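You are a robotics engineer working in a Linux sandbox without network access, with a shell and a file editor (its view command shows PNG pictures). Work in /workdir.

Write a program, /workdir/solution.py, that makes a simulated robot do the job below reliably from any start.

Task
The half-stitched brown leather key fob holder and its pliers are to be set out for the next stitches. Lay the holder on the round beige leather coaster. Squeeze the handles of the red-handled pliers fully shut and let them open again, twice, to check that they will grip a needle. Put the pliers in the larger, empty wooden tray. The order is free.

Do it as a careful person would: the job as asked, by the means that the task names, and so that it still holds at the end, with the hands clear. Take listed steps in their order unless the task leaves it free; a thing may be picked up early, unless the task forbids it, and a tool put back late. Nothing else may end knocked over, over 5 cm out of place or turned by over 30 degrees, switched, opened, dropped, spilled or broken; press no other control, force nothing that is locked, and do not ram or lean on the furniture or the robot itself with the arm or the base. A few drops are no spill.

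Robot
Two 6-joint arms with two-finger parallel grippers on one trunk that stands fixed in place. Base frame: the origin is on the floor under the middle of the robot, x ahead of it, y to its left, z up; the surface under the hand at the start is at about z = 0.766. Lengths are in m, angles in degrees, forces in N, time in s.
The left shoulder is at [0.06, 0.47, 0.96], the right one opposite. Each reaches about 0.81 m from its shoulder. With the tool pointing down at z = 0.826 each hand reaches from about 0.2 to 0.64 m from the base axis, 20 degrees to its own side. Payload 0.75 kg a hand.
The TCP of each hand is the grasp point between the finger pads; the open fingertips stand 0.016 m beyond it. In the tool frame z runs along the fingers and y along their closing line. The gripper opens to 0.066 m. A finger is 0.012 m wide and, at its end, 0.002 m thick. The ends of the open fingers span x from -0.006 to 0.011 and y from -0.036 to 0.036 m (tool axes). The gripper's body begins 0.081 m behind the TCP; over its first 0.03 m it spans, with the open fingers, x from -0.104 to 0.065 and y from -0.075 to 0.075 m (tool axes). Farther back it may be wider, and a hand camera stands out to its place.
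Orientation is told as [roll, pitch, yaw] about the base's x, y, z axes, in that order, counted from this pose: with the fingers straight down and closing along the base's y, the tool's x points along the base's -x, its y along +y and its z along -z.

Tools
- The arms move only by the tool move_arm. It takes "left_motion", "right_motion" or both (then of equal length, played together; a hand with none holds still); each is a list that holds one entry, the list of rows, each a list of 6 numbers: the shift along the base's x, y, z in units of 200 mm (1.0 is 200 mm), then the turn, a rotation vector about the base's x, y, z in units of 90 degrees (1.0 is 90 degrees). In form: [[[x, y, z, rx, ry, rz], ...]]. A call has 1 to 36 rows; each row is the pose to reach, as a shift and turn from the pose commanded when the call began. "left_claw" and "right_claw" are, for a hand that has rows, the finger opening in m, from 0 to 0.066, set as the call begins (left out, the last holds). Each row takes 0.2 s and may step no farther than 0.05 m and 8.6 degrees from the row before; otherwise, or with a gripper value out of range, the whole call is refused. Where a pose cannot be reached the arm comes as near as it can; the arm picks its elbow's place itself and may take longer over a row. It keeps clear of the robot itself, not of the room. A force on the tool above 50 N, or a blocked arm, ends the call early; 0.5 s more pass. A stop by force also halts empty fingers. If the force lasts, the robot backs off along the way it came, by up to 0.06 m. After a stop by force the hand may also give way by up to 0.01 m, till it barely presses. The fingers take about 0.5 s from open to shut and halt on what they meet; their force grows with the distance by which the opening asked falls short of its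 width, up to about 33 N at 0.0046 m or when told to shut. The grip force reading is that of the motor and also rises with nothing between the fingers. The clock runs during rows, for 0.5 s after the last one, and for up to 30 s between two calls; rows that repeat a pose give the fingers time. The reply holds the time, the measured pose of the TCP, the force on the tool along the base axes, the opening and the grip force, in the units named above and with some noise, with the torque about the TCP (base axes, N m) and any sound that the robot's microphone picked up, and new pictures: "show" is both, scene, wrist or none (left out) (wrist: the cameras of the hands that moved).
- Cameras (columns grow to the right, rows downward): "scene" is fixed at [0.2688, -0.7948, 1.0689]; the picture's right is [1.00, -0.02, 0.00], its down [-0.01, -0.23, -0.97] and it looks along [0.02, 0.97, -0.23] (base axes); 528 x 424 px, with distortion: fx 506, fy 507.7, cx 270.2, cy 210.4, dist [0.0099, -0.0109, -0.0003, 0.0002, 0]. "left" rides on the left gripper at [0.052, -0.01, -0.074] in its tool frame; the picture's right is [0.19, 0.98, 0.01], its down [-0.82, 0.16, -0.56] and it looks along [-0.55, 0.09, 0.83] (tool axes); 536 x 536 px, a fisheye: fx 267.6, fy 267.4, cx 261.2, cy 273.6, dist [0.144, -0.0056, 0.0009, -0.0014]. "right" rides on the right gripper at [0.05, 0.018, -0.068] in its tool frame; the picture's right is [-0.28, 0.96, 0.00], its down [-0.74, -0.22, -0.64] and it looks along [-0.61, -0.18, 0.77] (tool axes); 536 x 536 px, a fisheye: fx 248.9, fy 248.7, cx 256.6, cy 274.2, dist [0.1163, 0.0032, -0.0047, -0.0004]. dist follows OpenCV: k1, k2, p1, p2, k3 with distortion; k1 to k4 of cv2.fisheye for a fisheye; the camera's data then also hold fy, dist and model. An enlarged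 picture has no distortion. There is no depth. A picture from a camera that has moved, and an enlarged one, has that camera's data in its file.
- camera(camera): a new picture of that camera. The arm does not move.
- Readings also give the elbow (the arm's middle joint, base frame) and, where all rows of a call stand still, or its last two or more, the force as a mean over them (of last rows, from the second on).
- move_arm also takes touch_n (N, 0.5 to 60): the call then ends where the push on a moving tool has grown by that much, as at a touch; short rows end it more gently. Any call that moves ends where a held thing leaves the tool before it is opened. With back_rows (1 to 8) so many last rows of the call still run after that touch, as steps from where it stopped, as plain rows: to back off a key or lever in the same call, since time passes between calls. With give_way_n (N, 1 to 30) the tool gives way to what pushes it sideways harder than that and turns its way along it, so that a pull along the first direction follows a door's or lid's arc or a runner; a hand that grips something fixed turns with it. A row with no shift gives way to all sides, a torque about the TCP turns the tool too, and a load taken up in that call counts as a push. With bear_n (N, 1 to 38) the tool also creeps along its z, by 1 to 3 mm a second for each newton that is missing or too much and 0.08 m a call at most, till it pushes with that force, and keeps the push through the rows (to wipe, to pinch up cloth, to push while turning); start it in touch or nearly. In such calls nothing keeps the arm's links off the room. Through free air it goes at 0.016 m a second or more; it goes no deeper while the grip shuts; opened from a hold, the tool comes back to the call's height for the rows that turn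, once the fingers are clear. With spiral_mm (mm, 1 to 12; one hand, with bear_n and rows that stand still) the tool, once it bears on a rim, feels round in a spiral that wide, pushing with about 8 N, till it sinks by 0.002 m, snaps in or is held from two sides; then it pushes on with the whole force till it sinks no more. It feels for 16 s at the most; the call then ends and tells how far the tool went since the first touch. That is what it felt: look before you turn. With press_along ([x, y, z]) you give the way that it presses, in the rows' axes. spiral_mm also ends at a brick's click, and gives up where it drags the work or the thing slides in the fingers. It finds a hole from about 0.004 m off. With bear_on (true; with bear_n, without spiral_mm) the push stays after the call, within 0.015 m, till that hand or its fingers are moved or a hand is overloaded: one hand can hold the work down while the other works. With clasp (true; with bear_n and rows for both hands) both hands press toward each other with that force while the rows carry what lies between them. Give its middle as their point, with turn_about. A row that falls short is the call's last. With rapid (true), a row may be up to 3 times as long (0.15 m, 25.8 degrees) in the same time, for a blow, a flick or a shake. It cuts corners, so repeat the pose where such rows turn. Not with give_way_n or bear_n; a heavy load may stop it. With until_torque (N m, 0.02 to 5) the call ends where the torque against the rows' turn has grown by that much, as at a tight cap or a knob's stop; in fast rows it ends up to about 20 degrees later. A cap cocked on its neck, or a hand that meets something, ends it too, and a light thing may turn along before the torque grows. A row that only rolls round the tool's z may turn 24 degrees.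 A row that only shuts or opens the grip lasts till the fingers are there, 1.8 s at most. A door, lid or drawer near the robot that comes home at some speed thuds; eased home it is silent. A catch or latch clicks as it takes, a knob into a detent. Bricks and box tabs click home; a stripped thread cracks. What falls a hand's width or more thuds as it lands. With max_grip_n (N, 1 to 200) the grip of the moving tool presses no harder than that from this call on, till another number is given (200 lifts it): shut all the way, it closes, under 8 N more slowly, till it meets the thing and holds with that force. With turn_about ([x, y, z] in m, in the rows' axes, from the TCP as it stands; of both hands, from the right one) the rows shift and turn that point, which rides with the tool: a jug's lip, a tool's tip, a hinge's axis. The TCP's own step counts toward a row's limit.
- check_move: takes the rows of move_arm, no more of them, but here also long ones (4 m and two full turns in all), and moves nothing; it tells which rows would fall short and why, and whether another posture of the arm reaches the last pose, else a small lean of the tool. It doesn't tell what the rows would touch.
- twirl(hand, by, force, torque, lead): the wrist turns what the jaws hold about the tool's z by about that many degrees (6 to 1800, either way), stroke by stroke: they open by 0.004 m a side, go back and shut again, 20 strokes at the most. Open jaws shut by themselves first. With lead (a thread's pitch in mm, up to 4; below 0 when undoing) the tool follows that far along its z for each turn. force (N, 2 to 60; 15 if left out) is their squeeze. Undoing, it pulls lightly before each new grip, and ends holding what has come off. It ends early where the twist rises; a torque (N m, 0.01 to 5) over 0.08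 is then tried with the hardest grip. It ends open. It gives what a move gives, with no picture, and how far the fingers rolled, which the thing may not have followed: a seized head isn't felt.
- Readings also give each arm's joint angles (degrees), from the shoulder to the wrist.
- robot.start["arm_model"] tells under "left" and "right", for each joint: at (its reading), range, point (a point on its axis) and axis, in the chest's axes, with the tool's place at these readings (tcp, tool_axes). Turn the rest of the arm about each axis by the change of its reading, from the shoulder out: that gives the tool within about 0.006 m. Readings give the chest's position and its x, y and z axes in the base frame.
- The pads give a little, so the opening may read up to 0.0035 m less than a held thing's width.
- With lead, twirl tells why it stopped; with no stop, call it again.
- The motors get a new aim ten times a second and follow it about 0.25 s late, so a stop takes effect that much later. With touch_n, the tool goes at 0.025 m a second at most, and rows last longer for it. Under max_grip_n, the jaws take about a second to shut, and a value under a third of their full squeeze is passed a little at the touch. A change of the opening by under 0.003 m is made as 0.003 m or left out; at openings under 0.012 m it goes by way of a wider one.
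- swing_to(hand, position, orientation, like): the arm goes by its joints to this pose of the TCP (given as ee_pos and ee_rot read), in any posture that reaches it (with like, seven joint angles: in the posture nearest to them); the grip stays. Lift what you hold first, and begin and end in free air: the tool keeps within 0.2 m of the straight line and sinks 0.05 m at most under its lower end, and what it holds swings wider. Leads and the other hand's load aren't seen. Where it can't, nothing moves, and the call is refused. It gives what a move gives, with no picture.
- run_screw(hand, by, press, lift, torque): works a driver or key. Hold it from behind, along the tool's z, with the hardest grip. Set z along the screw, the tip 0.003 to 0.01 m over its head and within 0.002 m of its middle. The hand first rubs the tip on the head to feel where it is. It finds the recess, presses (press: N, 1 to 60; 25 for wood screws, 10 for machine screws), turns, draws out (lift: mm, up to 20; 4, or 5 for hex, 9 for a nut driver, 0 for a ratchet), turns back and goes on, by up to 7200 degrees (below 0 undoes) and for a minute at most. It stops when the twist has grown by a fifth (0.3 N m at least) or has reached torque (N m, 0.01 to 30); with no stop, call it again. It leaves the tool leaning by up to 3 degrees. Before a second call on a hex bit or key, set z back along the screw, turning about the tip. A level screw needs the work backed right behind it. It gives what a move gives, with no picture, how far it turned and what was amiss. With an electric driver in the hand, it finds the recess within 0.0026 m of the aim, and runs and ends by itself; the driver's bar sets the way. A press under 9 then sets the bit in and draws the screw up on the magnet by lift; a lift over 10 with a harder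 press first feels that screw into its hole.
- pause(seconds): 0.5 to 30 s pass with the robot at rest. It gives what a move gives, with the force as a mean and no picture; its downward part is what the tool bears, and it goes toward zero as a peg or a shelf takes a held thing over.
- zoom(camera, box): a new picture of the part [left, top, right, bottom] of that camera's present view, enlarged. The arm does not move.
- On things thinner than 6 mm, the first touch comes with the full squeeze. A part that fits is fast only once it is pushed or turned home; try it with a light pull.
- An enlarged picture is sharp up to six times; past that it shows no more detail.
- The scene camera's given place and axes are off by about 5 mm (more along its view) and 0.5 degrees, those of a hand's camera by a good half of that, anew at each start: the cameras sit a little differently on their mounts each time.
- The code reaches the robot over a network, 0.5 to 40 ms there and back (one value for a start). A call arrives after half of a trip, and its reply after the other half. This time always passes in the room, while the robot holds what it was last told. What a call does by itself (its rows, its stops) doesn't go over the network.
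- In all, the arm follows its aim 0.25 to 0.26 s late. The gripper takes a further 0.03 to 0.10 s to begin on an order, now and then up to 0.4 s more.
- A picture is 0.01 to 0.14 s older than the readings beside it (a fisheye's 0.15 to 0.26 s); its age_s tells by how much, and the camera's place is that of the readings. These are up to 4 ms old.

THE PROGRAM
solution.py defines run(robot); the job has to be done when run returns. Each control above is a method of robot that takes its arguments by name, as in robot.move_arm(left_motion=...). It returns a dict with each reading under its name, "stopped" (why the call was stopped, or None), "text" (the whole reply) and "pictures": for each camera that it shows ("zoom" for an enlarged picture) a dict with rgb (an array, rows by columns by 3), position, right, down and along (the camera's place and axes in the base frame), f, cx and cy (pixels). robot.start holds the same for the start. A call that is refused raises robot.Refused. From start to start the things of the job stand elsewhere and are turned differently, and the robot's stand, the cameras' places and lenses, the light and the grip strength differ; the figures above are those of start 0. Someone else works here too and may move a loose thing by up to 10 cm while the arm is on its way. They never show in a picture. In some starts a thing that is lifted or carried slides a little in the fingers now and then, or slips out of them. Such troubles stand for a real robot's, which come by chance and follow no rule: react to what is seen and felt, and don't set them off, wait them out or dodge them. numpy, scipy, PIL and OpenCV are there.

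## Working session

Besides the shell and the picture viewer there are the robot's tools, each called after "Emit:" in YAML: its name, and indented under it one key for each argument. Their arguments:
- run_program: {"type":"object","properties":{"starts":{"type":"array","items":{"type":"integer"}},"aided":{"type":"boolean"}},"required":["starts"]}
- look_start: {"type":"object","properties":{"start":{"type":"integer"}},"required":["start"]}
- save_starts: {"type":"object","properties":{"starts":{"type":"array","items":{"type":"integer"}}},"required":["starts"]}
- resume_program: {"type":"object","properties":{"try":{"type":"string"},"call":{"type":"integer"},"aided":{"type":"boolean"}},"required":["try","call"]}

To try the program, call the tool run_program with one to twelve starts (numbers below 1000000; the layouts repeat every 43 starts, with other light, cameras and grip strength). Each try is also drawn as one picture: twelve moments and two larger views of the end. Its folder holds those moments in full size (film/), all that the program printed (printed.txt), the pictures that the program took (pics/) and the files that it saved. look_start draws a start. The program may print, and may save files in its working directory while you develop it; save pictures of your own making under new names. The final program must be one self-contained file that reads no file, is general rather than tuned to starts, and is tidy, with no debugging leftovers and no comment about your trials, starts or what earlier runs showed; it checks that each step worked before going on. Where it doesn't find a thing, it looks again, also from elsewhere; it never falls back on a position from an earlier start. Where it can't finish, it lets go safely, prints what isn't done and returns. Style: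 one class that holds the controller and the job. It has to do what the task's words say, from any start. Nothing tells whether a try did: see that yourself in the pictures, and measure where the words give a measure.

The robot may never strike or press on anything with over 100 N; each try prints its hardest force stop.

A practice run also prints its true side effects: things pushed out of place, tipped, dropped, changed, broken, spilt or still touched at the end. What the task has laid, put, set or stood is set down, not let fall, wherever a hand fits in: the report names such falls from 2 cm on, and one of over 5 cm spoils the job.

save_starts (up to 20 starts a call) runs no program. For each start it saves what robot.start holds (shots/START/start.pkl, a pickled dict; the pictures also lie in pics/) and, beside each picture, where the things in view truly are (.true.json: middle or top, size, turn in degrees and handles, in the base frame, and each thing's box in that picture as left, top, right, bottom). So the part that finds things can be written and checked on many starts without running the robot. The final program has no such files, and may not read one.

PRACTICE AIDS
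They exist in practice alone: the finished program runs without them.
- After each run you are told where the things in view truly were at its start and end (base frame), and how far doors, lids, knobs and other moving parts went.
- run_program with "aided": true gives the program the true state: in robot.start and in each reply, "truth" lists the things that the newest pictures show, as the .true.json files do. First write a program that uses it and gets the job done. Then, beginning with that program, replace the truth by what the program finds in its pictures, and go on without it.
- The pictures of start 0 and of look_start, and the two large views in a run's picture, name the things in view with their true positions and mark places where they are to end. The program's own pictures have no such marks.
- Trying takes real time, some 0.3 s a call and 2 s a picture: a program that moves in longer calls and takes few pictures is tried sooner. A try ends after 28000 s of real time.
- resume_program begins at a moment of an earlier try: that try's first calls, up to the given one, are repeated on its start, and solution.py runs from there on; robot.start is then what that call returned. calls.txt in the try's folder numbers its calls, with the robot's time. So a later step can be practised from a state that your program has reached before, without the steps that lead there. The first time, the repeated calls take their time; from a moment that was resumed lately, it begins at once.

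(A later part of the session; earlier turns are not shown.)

```bash
cd /workdir && ls && cat build.sh && cat src/a_head.py src/b_shapes.py
```

```text
__pycache__
build.sh
pics
runs
shots
solution.py
src
start0
tools
view
#!/bin/bash
cd /workdir
cat src/a_head.py src/b_shapes.py src/c_sense.py src/d_move.py src/e_job.py > tools/core.py
if [ "$1" = final ]; then cp tools/core.py solution.py; else cat tools/core.py src/z_debug.py > solution.py; fi
python3 -m py_compile solution.py && wc -l solution.py
"""Sets out a leather key fob holder and its pliers for the next stitches.

Each hand first photographs the bench from several places. Features matched between these pictures
give the errors of its joint readings and the height of the bench. The things are then found by their
outlines, and looked at again right before they are taken, before they are set down, and afterwards.

Lengths are in m and angles in radians. A hand's pose is (tip, axes): the point midway between the
ends of its fingers, and the tool's axes as columns.
"""
from contextlib import suppress
from types import SimpleNamespace

import cv2
import numpy as np
from scipy.ndimage import map_coordinates
from scipy.optimize import minimize
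from scipy.spatial import cKDTree
from scipy.spatial.transform import Rotation

DEG = np.pi / 180
UP = np.array([0.0, 0.0, 1.0])
DOWNWARD = np.diag([-1.0, 1.0, -1.0])
SIDE = {"left": 1, "right": -1}

OPEN = 0.066
TIP = np.array([0.004, 0.0, 0.016])  # the fingers' ends in the tool frame
TIP_HALF_WIDTH = 0.005
HULL = np.array([[x, side * y, z] for side in (1, -1)  # the gripper's outer corners in the tool frame
                 for x, y, z in [(0.065, 0.03, -0.078), (0.0, 0.075, -0.081), (-0.125, 0.03, -0.095)]])
PLATE_FRONT, PLATE_TOP = 0.2, 0.84  # the plate that the arms stand on

UPPER_ARM_KINK = 11.3 * DEG  # the upper arm leans by this much when the shoulder reads zero
MAX_STRETCH = 0.601  # from shoulder to wrist
SOFTNESS = np.array([0.3, 0.36, 0.2, 0.0, 0.8, 0.0]) * DEG  # how far each joint gives per N m
# The friction of each joint in N m, going back and going forward: a constant, and a part per m of reach.
FRICTION = np.array([[-0.3, -0.85, -1.7, 0, -0.37, 0], [0.3, 0.6, 1.7, 0, 0.37, 0]])
FRICTION_PER_REACH = np.array([[0, -6.0, 0, 0, 0, 0], [0, 2.8, 0, 0, 0, 0]])
BRISK, CALM, GENTLE = 0.04, 0.018, 0.006  # the longest step of a row

# Likely errors of the readings from shoulder to tool (5) and of the camera's turn on its mount (3).
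ERROR_SPREAD = np.array([0.2, 0.2, 3.0, 3.0, 3.0, 0.15, 0.15, 0.15]) * DEG

# Where the left hand photographs the bench (the right one mirrors it): x, y, yaw and pitch in degrees.
SURVEY = np.array([[0.30, 0.40, 0, 0], [0.46, 0.36, 0, 0], [0.52, 0.16, -20, 10],
                   [0.40, 0.02, -35, 15], [0.30, 0.06, 0, -5], [0.33, 0.24, 20, -5]])
WORK_CENTRE, WORK_HALF = (0.48, 0.0), (0.33, 0.54)
PARK = (0.27, 0.42)
HIGH, HOVER = 0.2, 0.11  # heights of the tips over the bench: clear of everything, and for a look at one thing


# ---------------------------------------------------------------------------------------- geometry

def other(hand):
    return "left" if hand == "right" else "right"


def length(v):
    return np.linalg.norm(v, axis=-1)


def unit(v):
    return v / (length(v)[..., None] + 1e-12)


def dot(a, b):
    return np.sum(a * b, axis=-1)


def apply(matrix, v):
    return np.einsum("...ij,...j->...i", matrix, v)


def wrap(angle):
    return (angle + np.pi) % (2 * np.pi) - np.pi


def heading(yaw):
    return np.stack([np.cos(yaw), np.sin(yaw)], axis=-1)


def turned(xy, yaw):
    """Plane vectors turned by yaw."""
    xy = np.asarray(xy, float)
    return xy[..., :1] * heading(yaw) + xy[..., 1:] * heading(yaw + np.pi / 2)


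def at_height(xy, z):
    xy = np.asarray(xy, float)
    return np.stack(np.broadcast_arrays(xy[..., 0], xy[..., 1], z), axis=-1)


def rotation(vector):
    vector = np.asarray(vector, float)
    return Rotation.from_rotvec(vector.reshape(-1, 3)).as_matrix().reshape(vector.shape + (3,))


def rotation_vector(matrix):
    return Rotation.from_matrix(matrix).as_rotvec()


def tool_axes(yaw, pitch=0.0, roll=0.0):
    """Fingers down and closing across yaw; pitch swings their ends toward yaw, roll tips the closing line."""
    angles = np.stack(np.broadcast_arrays(yaw, roll, -pitch), axis=-1)
    return Rotation.from_euler("ZXY", angles.reshape(-1, 3)).as_matrix().reshape(angles.shape + (3,)) @ DOWNWARD


def lean_and_yaw(axes):
    """Splits tool axes into a level rotation vector and the yaw of the upright tool."""
    normal = np.cross(-UP, axes[..., 2])
    lean = unit(normal) * np.arctan2(length(normal), -axes[..., 2, 2])[..., None]
    upright = rotation(-lean) @ axes
    return lean, np.arctan2(-upright[..., 1, 0], -upright[..., 0, 0])


def combinations(*choices):
    return np.stack(np.meshgrid(*choices, indexing="ij"), axis=-1).reshape(-1, len(choices))


def grid(centre, half, step):
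    """Plane points around centre; the first index runs along x, the second along y."""
    x, y = (c + np.arange(-h, h, step) for c, h in zip(centre, np.broadcast_to(half, 2)))
    return np.stack(np.meshgrid(x, y, indexing="ij"), axis=-1)


# ---------------------------------------------------------------------------------------- pictures

def fisheye_radius(picture, angle):
    return angle * np.polyval(np.r_[picture["dist"][::-1], 1.0], angle ** 2)


def to_pixels(picture, rays):
    across = length(rays[..., :2]) + 1e-12
    radius = fisheye_radius(picture, np.minimum(np.arctan2(across, rays[..., 2]), 1.35))
    scaled = rays[..., :2] * (radius / across)[..., None]
    return (scaled * [picture["f"], picture["fy"]] + [picture["cx"], picture["cy"]]).astype(np.float32)


def to_rays(picture, pixels):
    scaled = (pixels - [picture["cx"], picture["cy"]]) / [picture["f"], picture["fy"]]
    angles = np.linspace(0, 1.35, 1000)
    angle = np.interp(length(scaled), fisheye_radius(picture, angles), angles)
    return at_height(unit(scaled) * np.sin(angle)[..., None], np.cos(angle))


def sample(image, pixels):
    return cv2.remap(image, pixels[..., 0], pixels[..., 1], cv2.INTER_LINEAR)


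def clear_pixels(picture, mount, mount_axes, opening):
    """Marks what a hand's picture shows of the room: inside the lens circle, and not the gripper."""
    rows, columns = np.indices(picture["rgb"].shape[:2])
    rays = to_rays(picture, np.stack([columns, rows], axis=-1))
    in_tool = rays @ mount_axes.T
    clear = (rays[..., 2] > np.cos(59 * DEG)) & (in_tool[..., 2] > 0.2)
    for side in (1, -1):
        normals = np.array([[0, -side, 0], [0, side, 0.4], [1, 0, 0.29], [-1, 0, 0.21], [0, 0, 1]])
        limits = np.array([0, 0.003, TIP_HALF_WIDTH, TIP_HALF_WIDTH, 0]) + 0.0025
        rate = in_tool @ normals.T + 1e-12
        crossing = (limits - normals @ (mount - TIP - [0, side * opening / 2, 0])) / rate
        enters, leaves = np.where(rate < 0, crossing, 0).max(-1), np.where(rate > 0, crossing, 0.2).min(-1)
        clear &= np.maximum(enters, 0) > leaves
    return clear.astype(np.float32)


def mount_from_fingers(pictures, mount, mount_axes):
    """Corrects the camera's place in the tool frame by where its pictures show the open fingers' ends."""
    brightest = np.sort([p["rgb"].max(axis=2) for p in pictures], axis=0)[-2].astype(np.float32)
    plane = grid(TIP[:2], (0.016, 0.046), 0.0001)
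    x, y = plane[:, 0, 0], plane[0, :, 1]
    fitted = mount.copy()
    for _ in range(3):
        image = sample(brightest, to_pixels(pictures[0], (at_height(plane, TIP[2]) - fitted) @ mount_axes))
        dark = image < (np.percentile(image, 2) + np.median(image)) / 2
        corners = []
        for side in (1, -1):
            inner = np.where(dark & (side * y > 0.02), side * y, 1.0).min(axis=1)
            edge = inner < inner.min() + 0.001
            corners.append((x[edge].max(), side * np.median(inner[edge])))
        corners = np.array(corners)
        scale = OPEN / (corners[0, 1] - corners[1, 1])
        fitted = TIP + [TIP_HALF_WIDTH, 0, 0] - scale * (at_height(corners.mean(axis=0), TIP[2]) - fitted)
    return fitted if length(fitted - mount) < 0.015 else mount


def features(picture, clear):
    grey = cv2.cvtColor(picture["rgb"], cv2.COLOR_RGB2GRAY)
    mask = cv2.erode(clear.astype(np.uint8), np.ones((9, 9), np.uint8))
    points, marks = cv2.SIFT_create(2500, contrastThreshold=0.008).detectAndCompute(grey, mask)
    if marks is None:
        return np.zeros((0, 3)), np.zeros((0, 128), np.float32)
    return to_rays(picture, np.array([p.pt for p in points])), np.sqrt(marks / (marks.sum(1, keepdims=True) + 1))


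def matched_rays(first, second):
    """Rays to the same spots in two views, as rows of two camera-frame directions."""
    if min(len(first.marks), len(second.marks)) < 20:
        return np.zeros((0, 6))
    pairs = [(a.queryIdx, a.trainIdx) for a, b in cv2.BFMatcher().knnMatch(first.marks, second.marks, k=2)
             if a.distance < 0.75 * b.distance]
    if len(pairs) < 15:
        return np.zeros((0, 6))
    a, b = (view.rays[list(index)] for view, index in zip((first, second), zip(*pairs)))
    _, good = cv2.findEssentialMat(a[:, :2] / a[:, 2:], b[:, :2] / b[:, 2:], np.eye(3), cv2.RANSAC, 0.999, 0.005)
    if good is None or good.sum() < 12:
        return np.zeros((0, 6))
    return np.c_[a, b][good.ravel() > 0]


def robust_step(residuals, x, tolerance, spread):
    """One Gauss-Newton step that ignores residuals far beyond their tolerance and pulls x toward zero."""
    r = residuals(x)
    weight = 1 / (1 + (r / tolerance) ** 2) / max(1.0, tolerance)
    slope = np.array([(residuals(x + 1e-6 * e) - r) * weight / 1e-6 for e in np.eye(len(x))])
    return x - np.linalg.solve(slope @ slope.T + np.diag(spread ** -2), slope @ (r * weight) + x / spread ** 2)


# ------------------------------------------------------------------------------------------ shapes

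def edge_points(polygon, spacing, bright_inside=True):
    """Points along a counterclockwise polygon, as rows of x, y and the direction to the brighter side."""
    closed = np.r_[polygon, polygon[:1]]
    run = np.r_[0, np.cumsum(length(np.diff(closed, axis=0)))]
    marks = np.arange(spacing / 2, run[-1], spacing)
    before, after = (np.stack([np.interp(marks + d, run, c) for c in closed.T], axis=1) for d in (-2e-4, 2e-4))
    along = np.arctan2(*(after - before).T[::-1])
    return np.c_[(before + after) / 2, along + (np.pi / 2 if bright_inside else -np.pi / 2)]


def rounded_box(half_x, half_y, radius, x=0.0):
    corners = np.array([[1, 1], [-1, 1], [-1, -1], [1, -1]]) * [half_x - radius, half_y - radius] + [x, 0]
    return np.concatenate([c + radius * heading((k + np.linspace(0, 1, 12)) * np.pi / 2)
                           for k, c in enumerate(corners)])


def handle_edges(closing=0.0):
    """The outlines of both red handles about the pivot, the jaws pointing along x."""
    x = np.linspace(-0.084, -0.023, 12)
    y = np.polyval(np.polyfit([-0.084, -0.0753, -0.0635, -0.0496, -0.0345, -0.0195],
                              [0.0201, 0.0215, 0.0219, 0.0203, 0.0162, 0.0101], 3), x)
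    spine, slope = np.c_[x, y], np.arctan(np.gradient(y, x))
    cap = np.linspace(-np.pi / 2, np.pi / 2, 8)
    polygon = np.r_[spine + HANDLE_RADIUS * heading(slope - np.pi / 2),
                    spine[-1] + HANDLE_RADIUS * heading(slope[-1] + cap),
                    (spine + HANDLE_RADIUS * heading(slope + np.pi / 2))[::-1],
                    spine[0] - HANDLE_RADIUS * heading(slope[0] + cap)]
    edges = edge_points(turned(polygon, closing / 2), 0.004)
    return np.r_[edges, edges * [1, -1, -1]]


def layer(z, edges, shown=(-np.inf, np.inf), either_way=False):
    """Edges at height z; each shows while the camera's slant toward its bright side is in this range."""
    return SimpleNamespace(z=z, edges=edges, shown=shown, rectify=np.abs if either_way else np.positive)


LIGHTNESS = np.float32([0.0, 1.0, 0.0])  # weights of the logarithms of red, green and blue
REDNESS = np.float32([1.0, -1.6, 0.6])
HANDLE_RADIUS = 0.0042
HANDLE_TRAVEL = 11 * DEG
COASTER_RADIUS, COASTER_TOP = 0.0467, 0.0035
TRAY_INSIDE, TRAY_WALL, TRAY_FLOOR, TRAY_RIM = np.array([0.094, 0.064]), 0.005, 0.006, 0.025
FLANGE = np.array([[39.5, 18], [23, 27.5], [-31, 27.5], [-39.5, 17],
                   [-39.5, -17], [-31, -27.5], [23, -27.5], [39.5, -18]]) / 1000

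# Each thing at size 1: the edges it is known by, the yaws and sizes to try, the score that proves it,
# and the corners of the ground that it covers.
SHAPES = {
    "pliers": SimpleNamespace(
        layers=[layer(HANDLE_RADIUS, handle_edges())],
        colour=REDNESS, contrast=0.3, yaws=np.arange(0, 360, 6) * DEG, sizes=(0.96, 1.04, 1.12), sure=0.55,
        outline=np.array([[0.03, 0], [-0.055, 0.026], [-0.089, 0.025], [-0.089, -0.025], [-0.055, -0.026]])),
    "holder": SimpleNamespace(
        layers=[layer(0.0193, edge_points(rounded_box(0.0084, 0.0135, 0.005, -0.0145), 0.002, False)),
                layer(0.0102, edge_points(rounded_box(0.0313, 0.0213, 0.009, 0.0026), 0.003), (-np.inf, 0.2)),
                layer(0.0015, edge_points(FLANGE, 0.007, False), (-0.1, np.inf))],
        colour=LIGHTNESS, contrast=0.2, yaws=np.arange(0, 360, 10) * DEG, sizes=(0.97, 1.09), sure=0.5,
        outline=FLANGE),
    "coaster": SimpleNamespace(
        layers=[layer(COASTER_TOP, edge_points(rounded_box(*[COASTER_RADIUS] * 3), 0.004))],
        colour=LIGHTNESS, contrast=0.06, yaws=[0.0], sizes=np.arange(0.9, 1.2, 0.04), sure=0.6,
        outline=COASTER_RADIUS * heading(np.arange(12) * 30 * DEG)),
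    "tray": SimpleNamespace(
        layers=[layer(TRAY_RIM, edge_points(rounded_box(*TRAY_INSIDE, 0.001), 0.008, False)),
                layer(TRAY_RIM, edge_points(rounded_box(*TRAY_INSIDE + TRAY_WALL, 0.002), 0.016), either_way=True)],
        colour=LIGHTNESS, contrast=0.06, yaws=np.arange(0, 180, 3) * DEG, sizes=np.arange(0.87, 1.2, 0.04), sure=0.6,
        outline=(TRAY_INSIDE + TRAY_WALL) * np.array([[1, 1], [-1, 1], [-1, -1], [1, -1]])),
}


def placed(thing, xy, yaw, lift):
    """The same thing at another place, or at many."""
    return SimpleNamespace(xy=xy, yaw=yaw, size=thing.size, lift=lift)


def outline(name, thing):
    """The corners of the ground that a thing covers."""
    return thing.xy[..., None, :] + thing.size * turned(SHAPES[name].outline, np.asarray(thing.yaw)[..., None])


def displacement(name, before, after):
    """How far the outline of a thing has shifted between two sightings."""
    if name == "coaster":
        return length(after.xy - before.xy)
    return length(outline(name, before)[:, None] - outline(name, after)).min(axis=1).max()


def depth_inside(tray, points):
    """How far plane points lie inside the tray's walls; negative outside."""
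    return np.min(TRAY_INSIDE * tray.size - np.abs(turned(points - tray.xy, -tray.yaw)), axis=-1)


def ground(name, thing):
    """Points spread over the ground that a thing covers, and a little beyond."""
    corners = outline(name, thing)
    middle = corners.mean(axis=-2, keepdims=True)
    return np.concatenate([middle + share * (corners - middle) for share in (0.25, 0.55, 0.85, 1.1)], axis=-2)


def grip_spot(name, along, opening, widths, force=200, max_skew=6, max_roll=3, ledge=0.0):
    """A place to grip a thing. Its grasps are rows of: place along the thing, tip height, skew, pitch, roll, cost."""
    end, skew, pitch, roll = combinations((0, 180), np.arange(-max_skew, max_skew + 1, 3), np.arange(-30, 51, 5),
                                          np.arange(-max_roll, max_roll + 1, 3)).T
    cost = (skew / 6) ** 2 + (pitch / 50) ** 2 + (roll / 3) ** 2 + end / 900
    grasps = np.c_[np.tile([along, 0.0], (len(cost), 1)), np.c_[end + skew, pitch, roll] * DEG, cost]
    return SimpleNamespace(name=name, grasps=grasps, opening=opening, widths=widths, force=force, ledge=ledge)


HANDLES = grip_spot("pliers", -0.06, OPEN, (0.035, 0.042))
JOINT = grip_spot("pliers", -0.001, 0.034, (0.008, 0.018))  # leaves the handles open
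FLANGE_EDGES = grip_spot("holder", 0.002, OPEN, (0.05, 0.059), max_skew=3)
# Coming askew, the fingers may land on the flange and get only the tapering dome: enough to turn the holder.
ASKEW_SIDES = grip_spot("holder", 0.002, OPEN, (0.036, 0.059), force=12, max_skew=33, max_roll=9, ledge=0.011)


def squared_up(grasps):
    """Grasps as they are once the closing fingers have turned the thing into line."""
    grasps = grasps.copy()
    grasps[..., 2] = np.round(grasps[..., 2] / np.pi) * np.pi
    return grasps
```

```bash
cd /workdir && cat src/c_sense.py
```

```text
class Job:
    """The controller of both arms, and the job that they do."""

    def __init__(self, robot):
        self.robot = robot
        self.state = dict(robot.start)
        self.squeezes = 0
        self.arms = {hand: self.describe_arm(hand) for hand in SIDE}

    def describe_arm(self, hand):
        model, picture = self.state["arm_model"][hand], self.state["pictures"][hand]
        points = np.array(model["point"])
        tcp, axes = self.reading(hand)
        camera_axes = rotation(rotation_vector(np.array([picture[k] for k in ("right", "down", "along")]).T))
        return SimpleNamespace(
            shoulder=points[1] + self.state["chest position"],
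            upper=length(points[3] - points[1]), fore=length(points[5] - points[3]),
            hand=length(model["tcp"] - points[5]), max_lean=model["range"][1][1] * DEG + UPPER_ARM_KINK,
            mount=axes.T @ (picture["position"] - tcp), mount_axes=axes.T @ camera_axes,
            errors=np.zeros(8), bench=None, views=[], overview=[], matches=np.zeros((0, 8)), things={}, load=None)

    # ---------------------------------------------------------------------------------- kinematics

    def reading(self, hand, state=None):
        """The TCP and the tool's axes as the motors tell them."""
        state = state or self.state
        axes = Rotation.from_euler("xyz", state[hand + "_ee_rot"], degrees=True).as_matrix() @ DOWNWARD
        return np.array(state[hand + "_ee_pos"]), axes

    def posture(self, hand, tcp, axes):
        """The elbow-up posture for TCP poses: the angle, axis and pivot of each joint."""
        arm = self.arms[hand]
        wrist = tcp - arm.hand * axes[..., 2]
        span = wrist - arm.shoulder
        stretch, radius, outward = length(span), length(span[..., :2]), unit(span * [1, 1, 0])
        cosine = (stretch ** 2 + arm.upper ** 2 - arm.fore ** 2) / (2 * stretch * arm.upper)
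        lean = np.arctan2(radius, span[..., 2]) - np.arccos(np.clip(cosine, -1, 1))
        upper = np.sin(lean)[..., None] * outward + np.cos(lean)[..., None] * UP
        elbow = arm.shoulder + arm.upper * upper
        fore, across = unit(wrist - elbow), np.cross(UP, outward)
        fold, bend = (np.arccos(np.clip(dot(fore, link), -1, 1)) for link in (upper, axes[..., 2]))
        waist = np.arctan2(span[..., 1], span[..., 0])
        joint_axes = np.broadcast_arrays(UP, across, across, fore, unit(np.cross(fore, axes[..., 2])), axes[..., 2])
        pivots = np.broadcast_arrays(arm.shoulder, arm.shoulder, elbow, wrist, wrist, wrist)
        spin = np.stack(joint_axes, axis=-1)
        shift = np.stack([np.cross(a, tcp - p) for a, p in zip(joint_axes, pivots)], axis=-1)
        return SimpleNamespace(angles=np.stack([waist, lean, fold, 0 * bend, bend, 0 * bend], axis=-1),
                               waist=waist, lean=lean, bend=bend, stretch=stretch, radius=radius,
                               spin=spin, shift=shift)

    def corrected(self, hand, tcp, axes, sign=1):
        """Turns read TCP poses into true ones or, with sign -1, true ones into read ones."""
        posture = self.posture(hand, tcp, axes)
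        errors = sign * np.r_[0, self.arms[hand].errors[:5]]
        return tcp + posture.shift @ errors, rotation(posture.spin @ errors) @ axes

    def pose(self, hand):
        tcp, axes = self.corrected(hand, *self.reading(hand))
        return tcp + axes @ TIP, axes

    def to_reading(self, hand, tip, axes):
        return self.corrected(hand, tip - axes @ TIP, axes, -1)

    # --------------------------------------------------------------------------------- calibration

    def add_view(self, hand, shot):
        """Files a hand's picture with its pose, and matches it with the most alike of the earlier ones."""
        arm, picture = self.arms[hand], shot["pictures"][hand]
        tcp, axes = self.reading(hand, shot)
        posture = self.posture(hand, tcp, axes)
        clear = clear_pixels(picture, arm.mount, arm.mount_axes, shot[hand + "_opening"])
        if arm.load:
            pixels = to_pixels(picture, (arm.load.corners - arm.mount) @ arm.mount_axes)
            cv2.fillConvexPoly(clear, cv2.convexHull(pixels.astype(np.int32)), 0)
        view = SimpleNamespace(hand=hand, picture=picture, tcp=tcp, axes=axes, spin=posture.spin,
                               shift=posture.shift, clear=clear, tones=np.log(picture["rgb"] + np.float32(10)))
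        view.rays, view.marks = features(picture, clear)
        unlike = {k: length(old.tcp - tcp) + 0.1 * length(rotation_vector(old.axes.T @ axes))
                  for k, old in enumerate(arm.views) if length(old.tcp - tcp) > 0.025}
        for k in sorted(unlike, key=unlike.get)[:4]:
            rays = matched_rays(arm.views[k], view)
            arm.matches = np.r_[arm.matches, np.c_[np.tile([k, len(arm.views)], (len(rays), 1)), rays]]
        arm.views.append(view)
        return view

    def cameras(self, hand, views, errors):
        """The true places and axes of the camera in these views, if the readings have these errors."""
        arm, joints = self.arms[hand], np.r_[0, errors[:5]]
        axes = rotation([v.spin @ joints for v in views]) @ np.array([v.axes for v in views])
        places = np.array([v.tcp + v.shift @ joints for v in views]) + axes @ arm.mount
        return places, axes @ arm.mount_axes @ rotation(errors[5:8])

    def calibrate(self, hand):
        """Fits the errors of the readings and the height of the bench to all matched features."""
        arm = self.arms[hand]
        first, second = arm.matches[:, :2].astype(int).T

        def sight_lines(x):
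            places, axes = self.cameras(hand, arm.views, x)
            return (places[first], apply(axes[first], arm.matches[:, 2:5]),
                    places[second], apply(axes[second], arm.matches[:, 5:8]))

        def misses(x):
            """By how many pixels the two sight lines of each match miss each other."""
            p, a, q, b = sight_lines(x)
            across_a, across_b = np.cross(q - p, a), np.cross(q - p, b)
            return 260 * dot(across_a, b) / np.hypot(length(across_a), length(across_b))

        def misses_on_bench(x):
            """The same, and by how many pixels they fail to meet on the bench."""
            p, a, q, b = sight_lines(x)
            spot = p + a * ((x[8] - p[:, 2]) / np.minimum(a[:, 2], -0.01))[:, None]
            return np.r_[misses(x), 180 * dot(np.cross(unit(spot - q), b), unit(np.cross(q - p, b)))]

        tolerances = [1.0, 0.5, 0.5]
        if arm.bench is None:
            for tolerance in np.geomspace(20, 0.5, 10):
                arm.errors = robust_step(misses, arm.errors, tolerance, ERROR_SPREAD)
            p, a, q, b = sight_lines(arm.errors)
            normal = np.cross(a, b)
            depth = dot(np.cross(q - p, b), normal) / (dot(normal, normal) + 1e-12)
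            heights = (p[:, 2] + depth * a[:, 2])[(length(normal) > 0.15) & (a[:, 2] < -0.6) & (depth < 0.6)]
            if len(heights) < 40:
                raise RuntimeError(f"the {hand} camera does not show the bench")
            arm.bench = max(heights, key=lambda z: np.sum(np.abs(heights - z) < 0.003))
            tolerances = np.geomspace(2, 0.5, 10)
        x = np.r_[arm.errors, arm.bench]
        for tolerance in tolerances:
            x = robust_step(misses_on_bench, x, tolerance, np.r_[ERROR_SPREAD, 10.0])
        arm.errors, arm.bench = x[:8], x[8]

    # ------------------------------------------------------------------------------------- finding

    def slopes(self, views, colour, plane, height, blur):
        """For each point of a level plane: the step in colour across it, if it is seen, and the camera's slant."""
        total, weights = np.zeros(plane.shape[:2] + (4,), np.float32), np.zeros(plane.shape[:2], np.float32)
        for view in views:
            arm = self.arms[view.hand]
            (place,), (axes,) = self.cameras(view.hand, [view], arm.errors)
            rays = at_height(plane, arm.bench + height) - place
            pixels = to_pixels(view.picture, rays @ axes)
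            image = cv2.GaussianBlur(sample(view.tones @ colour, pixels), (0, 0), blur)
            seen = cv2.GaussianBlur(sample(view.clear, pixels), (0, 0), blur) > 0.9
            weight = seen * np.clip(-unit(rays)[..., 2], 0, 1) ** 16
            total += weight[..., None] * np.dstack([*np.gradient(image * 2.5 * blur), rays[..., :2] / rays[..., 2:]])
            weights += weight
        total /= np.maximum(weights, 1e-30)[..., None]
        return total[..., :2], weights > 1e-15, total[..., 2:]

    def candidates(self, shape, views, centre, half, lift):
        """The best few rough places of a shape within half of centre, as x, y, yaw and size."""
        step, border = 0.002, 80
        plane = grid(centre, np.asarray(half) + border * step, step)
        directions = heading(np.arange(16) * np.pi / 8).astype(np.float32)
        votes = []
        for part in shape.layers:
            slope, _, slant = self.slopes(views, shape.colour, plane, lift + part.z, 1.1)
            slope = slope / np.hypot(length(slope), shape.contrast)[..., None]
            votes.append([part.rectify(slope @ d) ** 3 * (np.digitize(slant @ d, part.shown) == 1) for d in directions])
        inner = plane[border:-border, border:-border]
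        rows, columns = inner.shape[:2]
        settings = combinations(shape.yaws, shape.sizes)
        best, winner = np.full((rows, columns), -np.inf, np.float32), np.zeros((rows, columns), int)
        for index, (yaw, size) in enumerate(settings):
            score = np.zeros_like(best)
            for part, vote in zip(shape.layers, votes):
                cells = np.rint(turned(part.edges[:, :2], yaw) * size / step).astype(int) + border
                bins = np.rint((part.edges[:, 2] + yaw) * 8 / np.pi).astype(int) % 16
                for (i, j), k in zip(cells, bins):
                    score += vote[k][i:i + rows, j:j + columns]
            winner[score > best] = index
            best = np.maximum(best, score)
        found = []
        for _ in range(4):
            cell = np.unravel_index(best.argmax(), best.shape)
            found.append(np.r_[inner[cell], settings[winner[cell]]])
            best[length(inner - inner[cell]) < 0.02] = -np.inf
        return found

    def fit(self, shape, views, guess, lift):
        """Lays a shape exactly on the edges near a rough place; its score tells how well they agree."""
        step = 0.0006
        extent = max(length(part.edges[:, :2]).max() for part in shape.layers)
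        plane = grid(guess[:2], 1.25 * extent + 0.015, step)
        scale = 0.002 * np.array([1, 1, 1 / extent, 1 / extent])
        places = [self.cameras(v.hand, [v], self.arms[v.hand].errors)[0][0] for v in views]
        sights = np.array(places) - at_height(guess[:2], self.arms[views[0].hand].bench)
        slant = min(sights[:, :2] / sights[:, 2:], key=length)
        shown = [part.edges[np.digitize(heading(part.edges[:, 2] + guess[2]) @ slant, part.shown) == 1]
                 for part in shape.layers]

        def probe(x, fields):
            """For each edge point: the step in colour across it, along it, and whether it is seen."""
            rows = []
            for part, edges, (slope, seen, _) in zip(shape.layers, shown, fields):
                cells = ((x[:2] + x[3] * turned(edges[:, :2], x[2]) - plane[0, 0]) / step).T
                values = np.stack([map_coordinates(slope[..., k], cells, order=1) for k in (0, 1)], axis=-1)
                values = part.rectify(turned(values, -edges[:, 2] - x[2]))
                rows.append(np.c_[values, map_coordinates(seen, cells, order=0)])
            return np.concatenate(rows).T

        x = np.array(guess, float)
        for blur in (3.0, 1.3):
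            fields = [self.slopes(views, shape.colour, plane, lift + part.z * x[3], blur) for part in shape.layers]
            result = minimize(lambda u: -np.tanh(probe(x + u * scale, fields)[0] / (4 * shape.contrast)).mean(),
                              np.zeros(4), method="Nelder-Mead",
                              options={"initial_simplex": np.eye(5, 4) - 0.2, "xatol": 0.02, "fatol": 1e-4})
            x = x + result.x * scale
            if blur == 3.0:
                across, along, seen = probe(x, fields)
        agreement = (across / np.sqrt(across ** 2 + along ** 2 + shape.contrast ** 2)) ** 3
        support = np.mean(agreement * seen) * (shape.sizes[0] - 0.1 < x[3] < shape.sizes[-1] + 0.1)
        return SimpleNamespace(xy=x[:2], yaw=x[2], size=x[3], lift=lift, seen=seen.mean(),
                               score=support / max(seen.mean(), 0.7), partial_score=support / max(seen.mean(), 0.3))

    def fits(self, name, views, centre, half, lift=0.0):
        """The convincing fits of a thing within half of centre and by lift over the bench, the best first."""
        shape = SHAPES[name]
        found = [self.fit(shape, views, guess, lift) for guess in self.candidates(shape, views, centre, half, lift)]
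        return sorted((thing for thing in found if thing.score >= shape.sure), key=lambda thing: -thing.score)

    def clutter(self, hand, points):
        """The strongest edge within a centimetre of each of these points of the bench."""
        step = 0.002
        plane = grid(WORK_CENTRE, WORK_HALF, step)
        slope, seen, _ = self.slopes(self.arms[hand].overview, LIGHTNESS, plane, 0.002, 1.1)
        strength = cv2.dilate(np.where(seen, length(slope), 1).astype(np.float32), np.ones((11, 11), np.uint8))
        return map_coordinates(strength, np.moveaxis((points - plane[0, 0]) / step, -1, 0), order=0, cval=1.0)

    def note(self, hand, name, thing):
        """Keeps where a hand saw a thing; the other hand keeps its own sighting unless the thing has moved."""
        self.arms[hand].things[name] = thing
        known = self.arms[other(hand)].things
        if name not in known or displacement(name, known[name], thing) > 0.03:
            known[name] = thing

    def photograph(self, hand):
        return self.command(hand, np.zeros((1, 6)), show="wrist")

    def look(self, hand):
        view = self.add_view(hand, self.photograph(hand))
        self.calibrate(hand)
        return view

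    def spot(self, name, view):
        """Finds a thing in a view: by a part of it if it has stayed in place, else by most of it."""
        shape, known = SHAPES[name], self.arms[view.hand].things[name]
        found = [self.fit(shape, [view], np.r_[known.xy, known.yaw, known.size], known.lift)]
        if found[0].partial_score < shape.sure + 0.08 or displacement(name, known, found[0]) > 0.01:
            found = self.fits(name, [view], known.xy, 0.14, known.lift)
        if found:
            self.note(view.hand, name, found[0])
        return bool(found)

    def watch(self, hand, *names):
        """Looks for things from where the hand is, then from around there, then all over the bench."""
        arm, (_, axes) = self.arms[hand], self.pose(hand)
        _, yaw = lean_and_yaw(axes)
        for shift in (None, (0.03, 0.0), (-0.06, 0.05), (-0.06, -0.05), (0.1, 0.0)):
            if shift:
                xy = np.maximum(arm.things[names[0]].xy + turned(shift, yaw), [PARK[0], -np.inf])
                self.travel(hand, at_height(xy, arm.bench + 0.15), axes, CALM if arm.load else BRISK)
            view = self.look(hand)
            names = [name for name in names if not self.spot(name, view)]
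            if not names:
                return
        if arm.load:
            raise RuntimeError(f"the {names[0]} is out of sight")
        self.survey(names)

    def scan(self, hand, height, shift):
        """Photographs this hand's half of the bench from above, and parks the hand."""
        arm, side, shots = self.arms[hand], SIDE[hand], []
        for x, y, yaw, pitch in SURVEY + shift:
            self.travel(hand, np.array([x, side * y, height]), tool_axes(side * yaw * DEG, pitch * DEG))
            shots.append(self.photograph(hand))
        if not arm.views:
            arm.mount = mount_from_fingers([shot["pictures"][hand] for shot in shots], arm.mount, arm.mount_axes)
        arm.overview = [self.add_view(hand, shot) for shot in shots]
        self.calibrate(hand)
        self.park(hand)

    def survey(self, names):
        """Searches the whole bench for these things with both hands, if need be again from other places."""
        for shift in ([0, 0, 0, 0], [-0.04, -0.05, -30, -5], [0.02, 0.04, 25, 10]):
            for hand in SIDE:
                self.park(hand)
            for hand in SIDE:
                self.scan(hand, self.high(), shift)
            missing = []
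            for name in names:
                sightings = [(self.merit(hand, name, thing), hand, thing) for hand, arm in self.arms.items()
                             for thing in self.fits(name, arm.overview, WORK_CENTRE, WORK_HALF)]
                sightings = sorted((s for s in sightings if s[0] >= SHAPES[name].sure), key=lambda s: s[0])
                for _, hand, thing in sightings:
                    self.note(hand, name, thing)
                if not sightings:
                    missing.append(name)
            names = missing
            if not names:
                return
        raise RuntimeError("not found: " + ", ".join(names))

    def merit(self, hand, name, thing):
        """The score of a sighting, less the edges inside a thing that should be plain and empty."""
        if name not in ("coaster", "tray"):
            return thing.score
        inside = (ground(name, thing) + thing.xy) / 2
        return thing.score - max(np.median(self.clutter(hand, inside)) - 0.1, 0)
```

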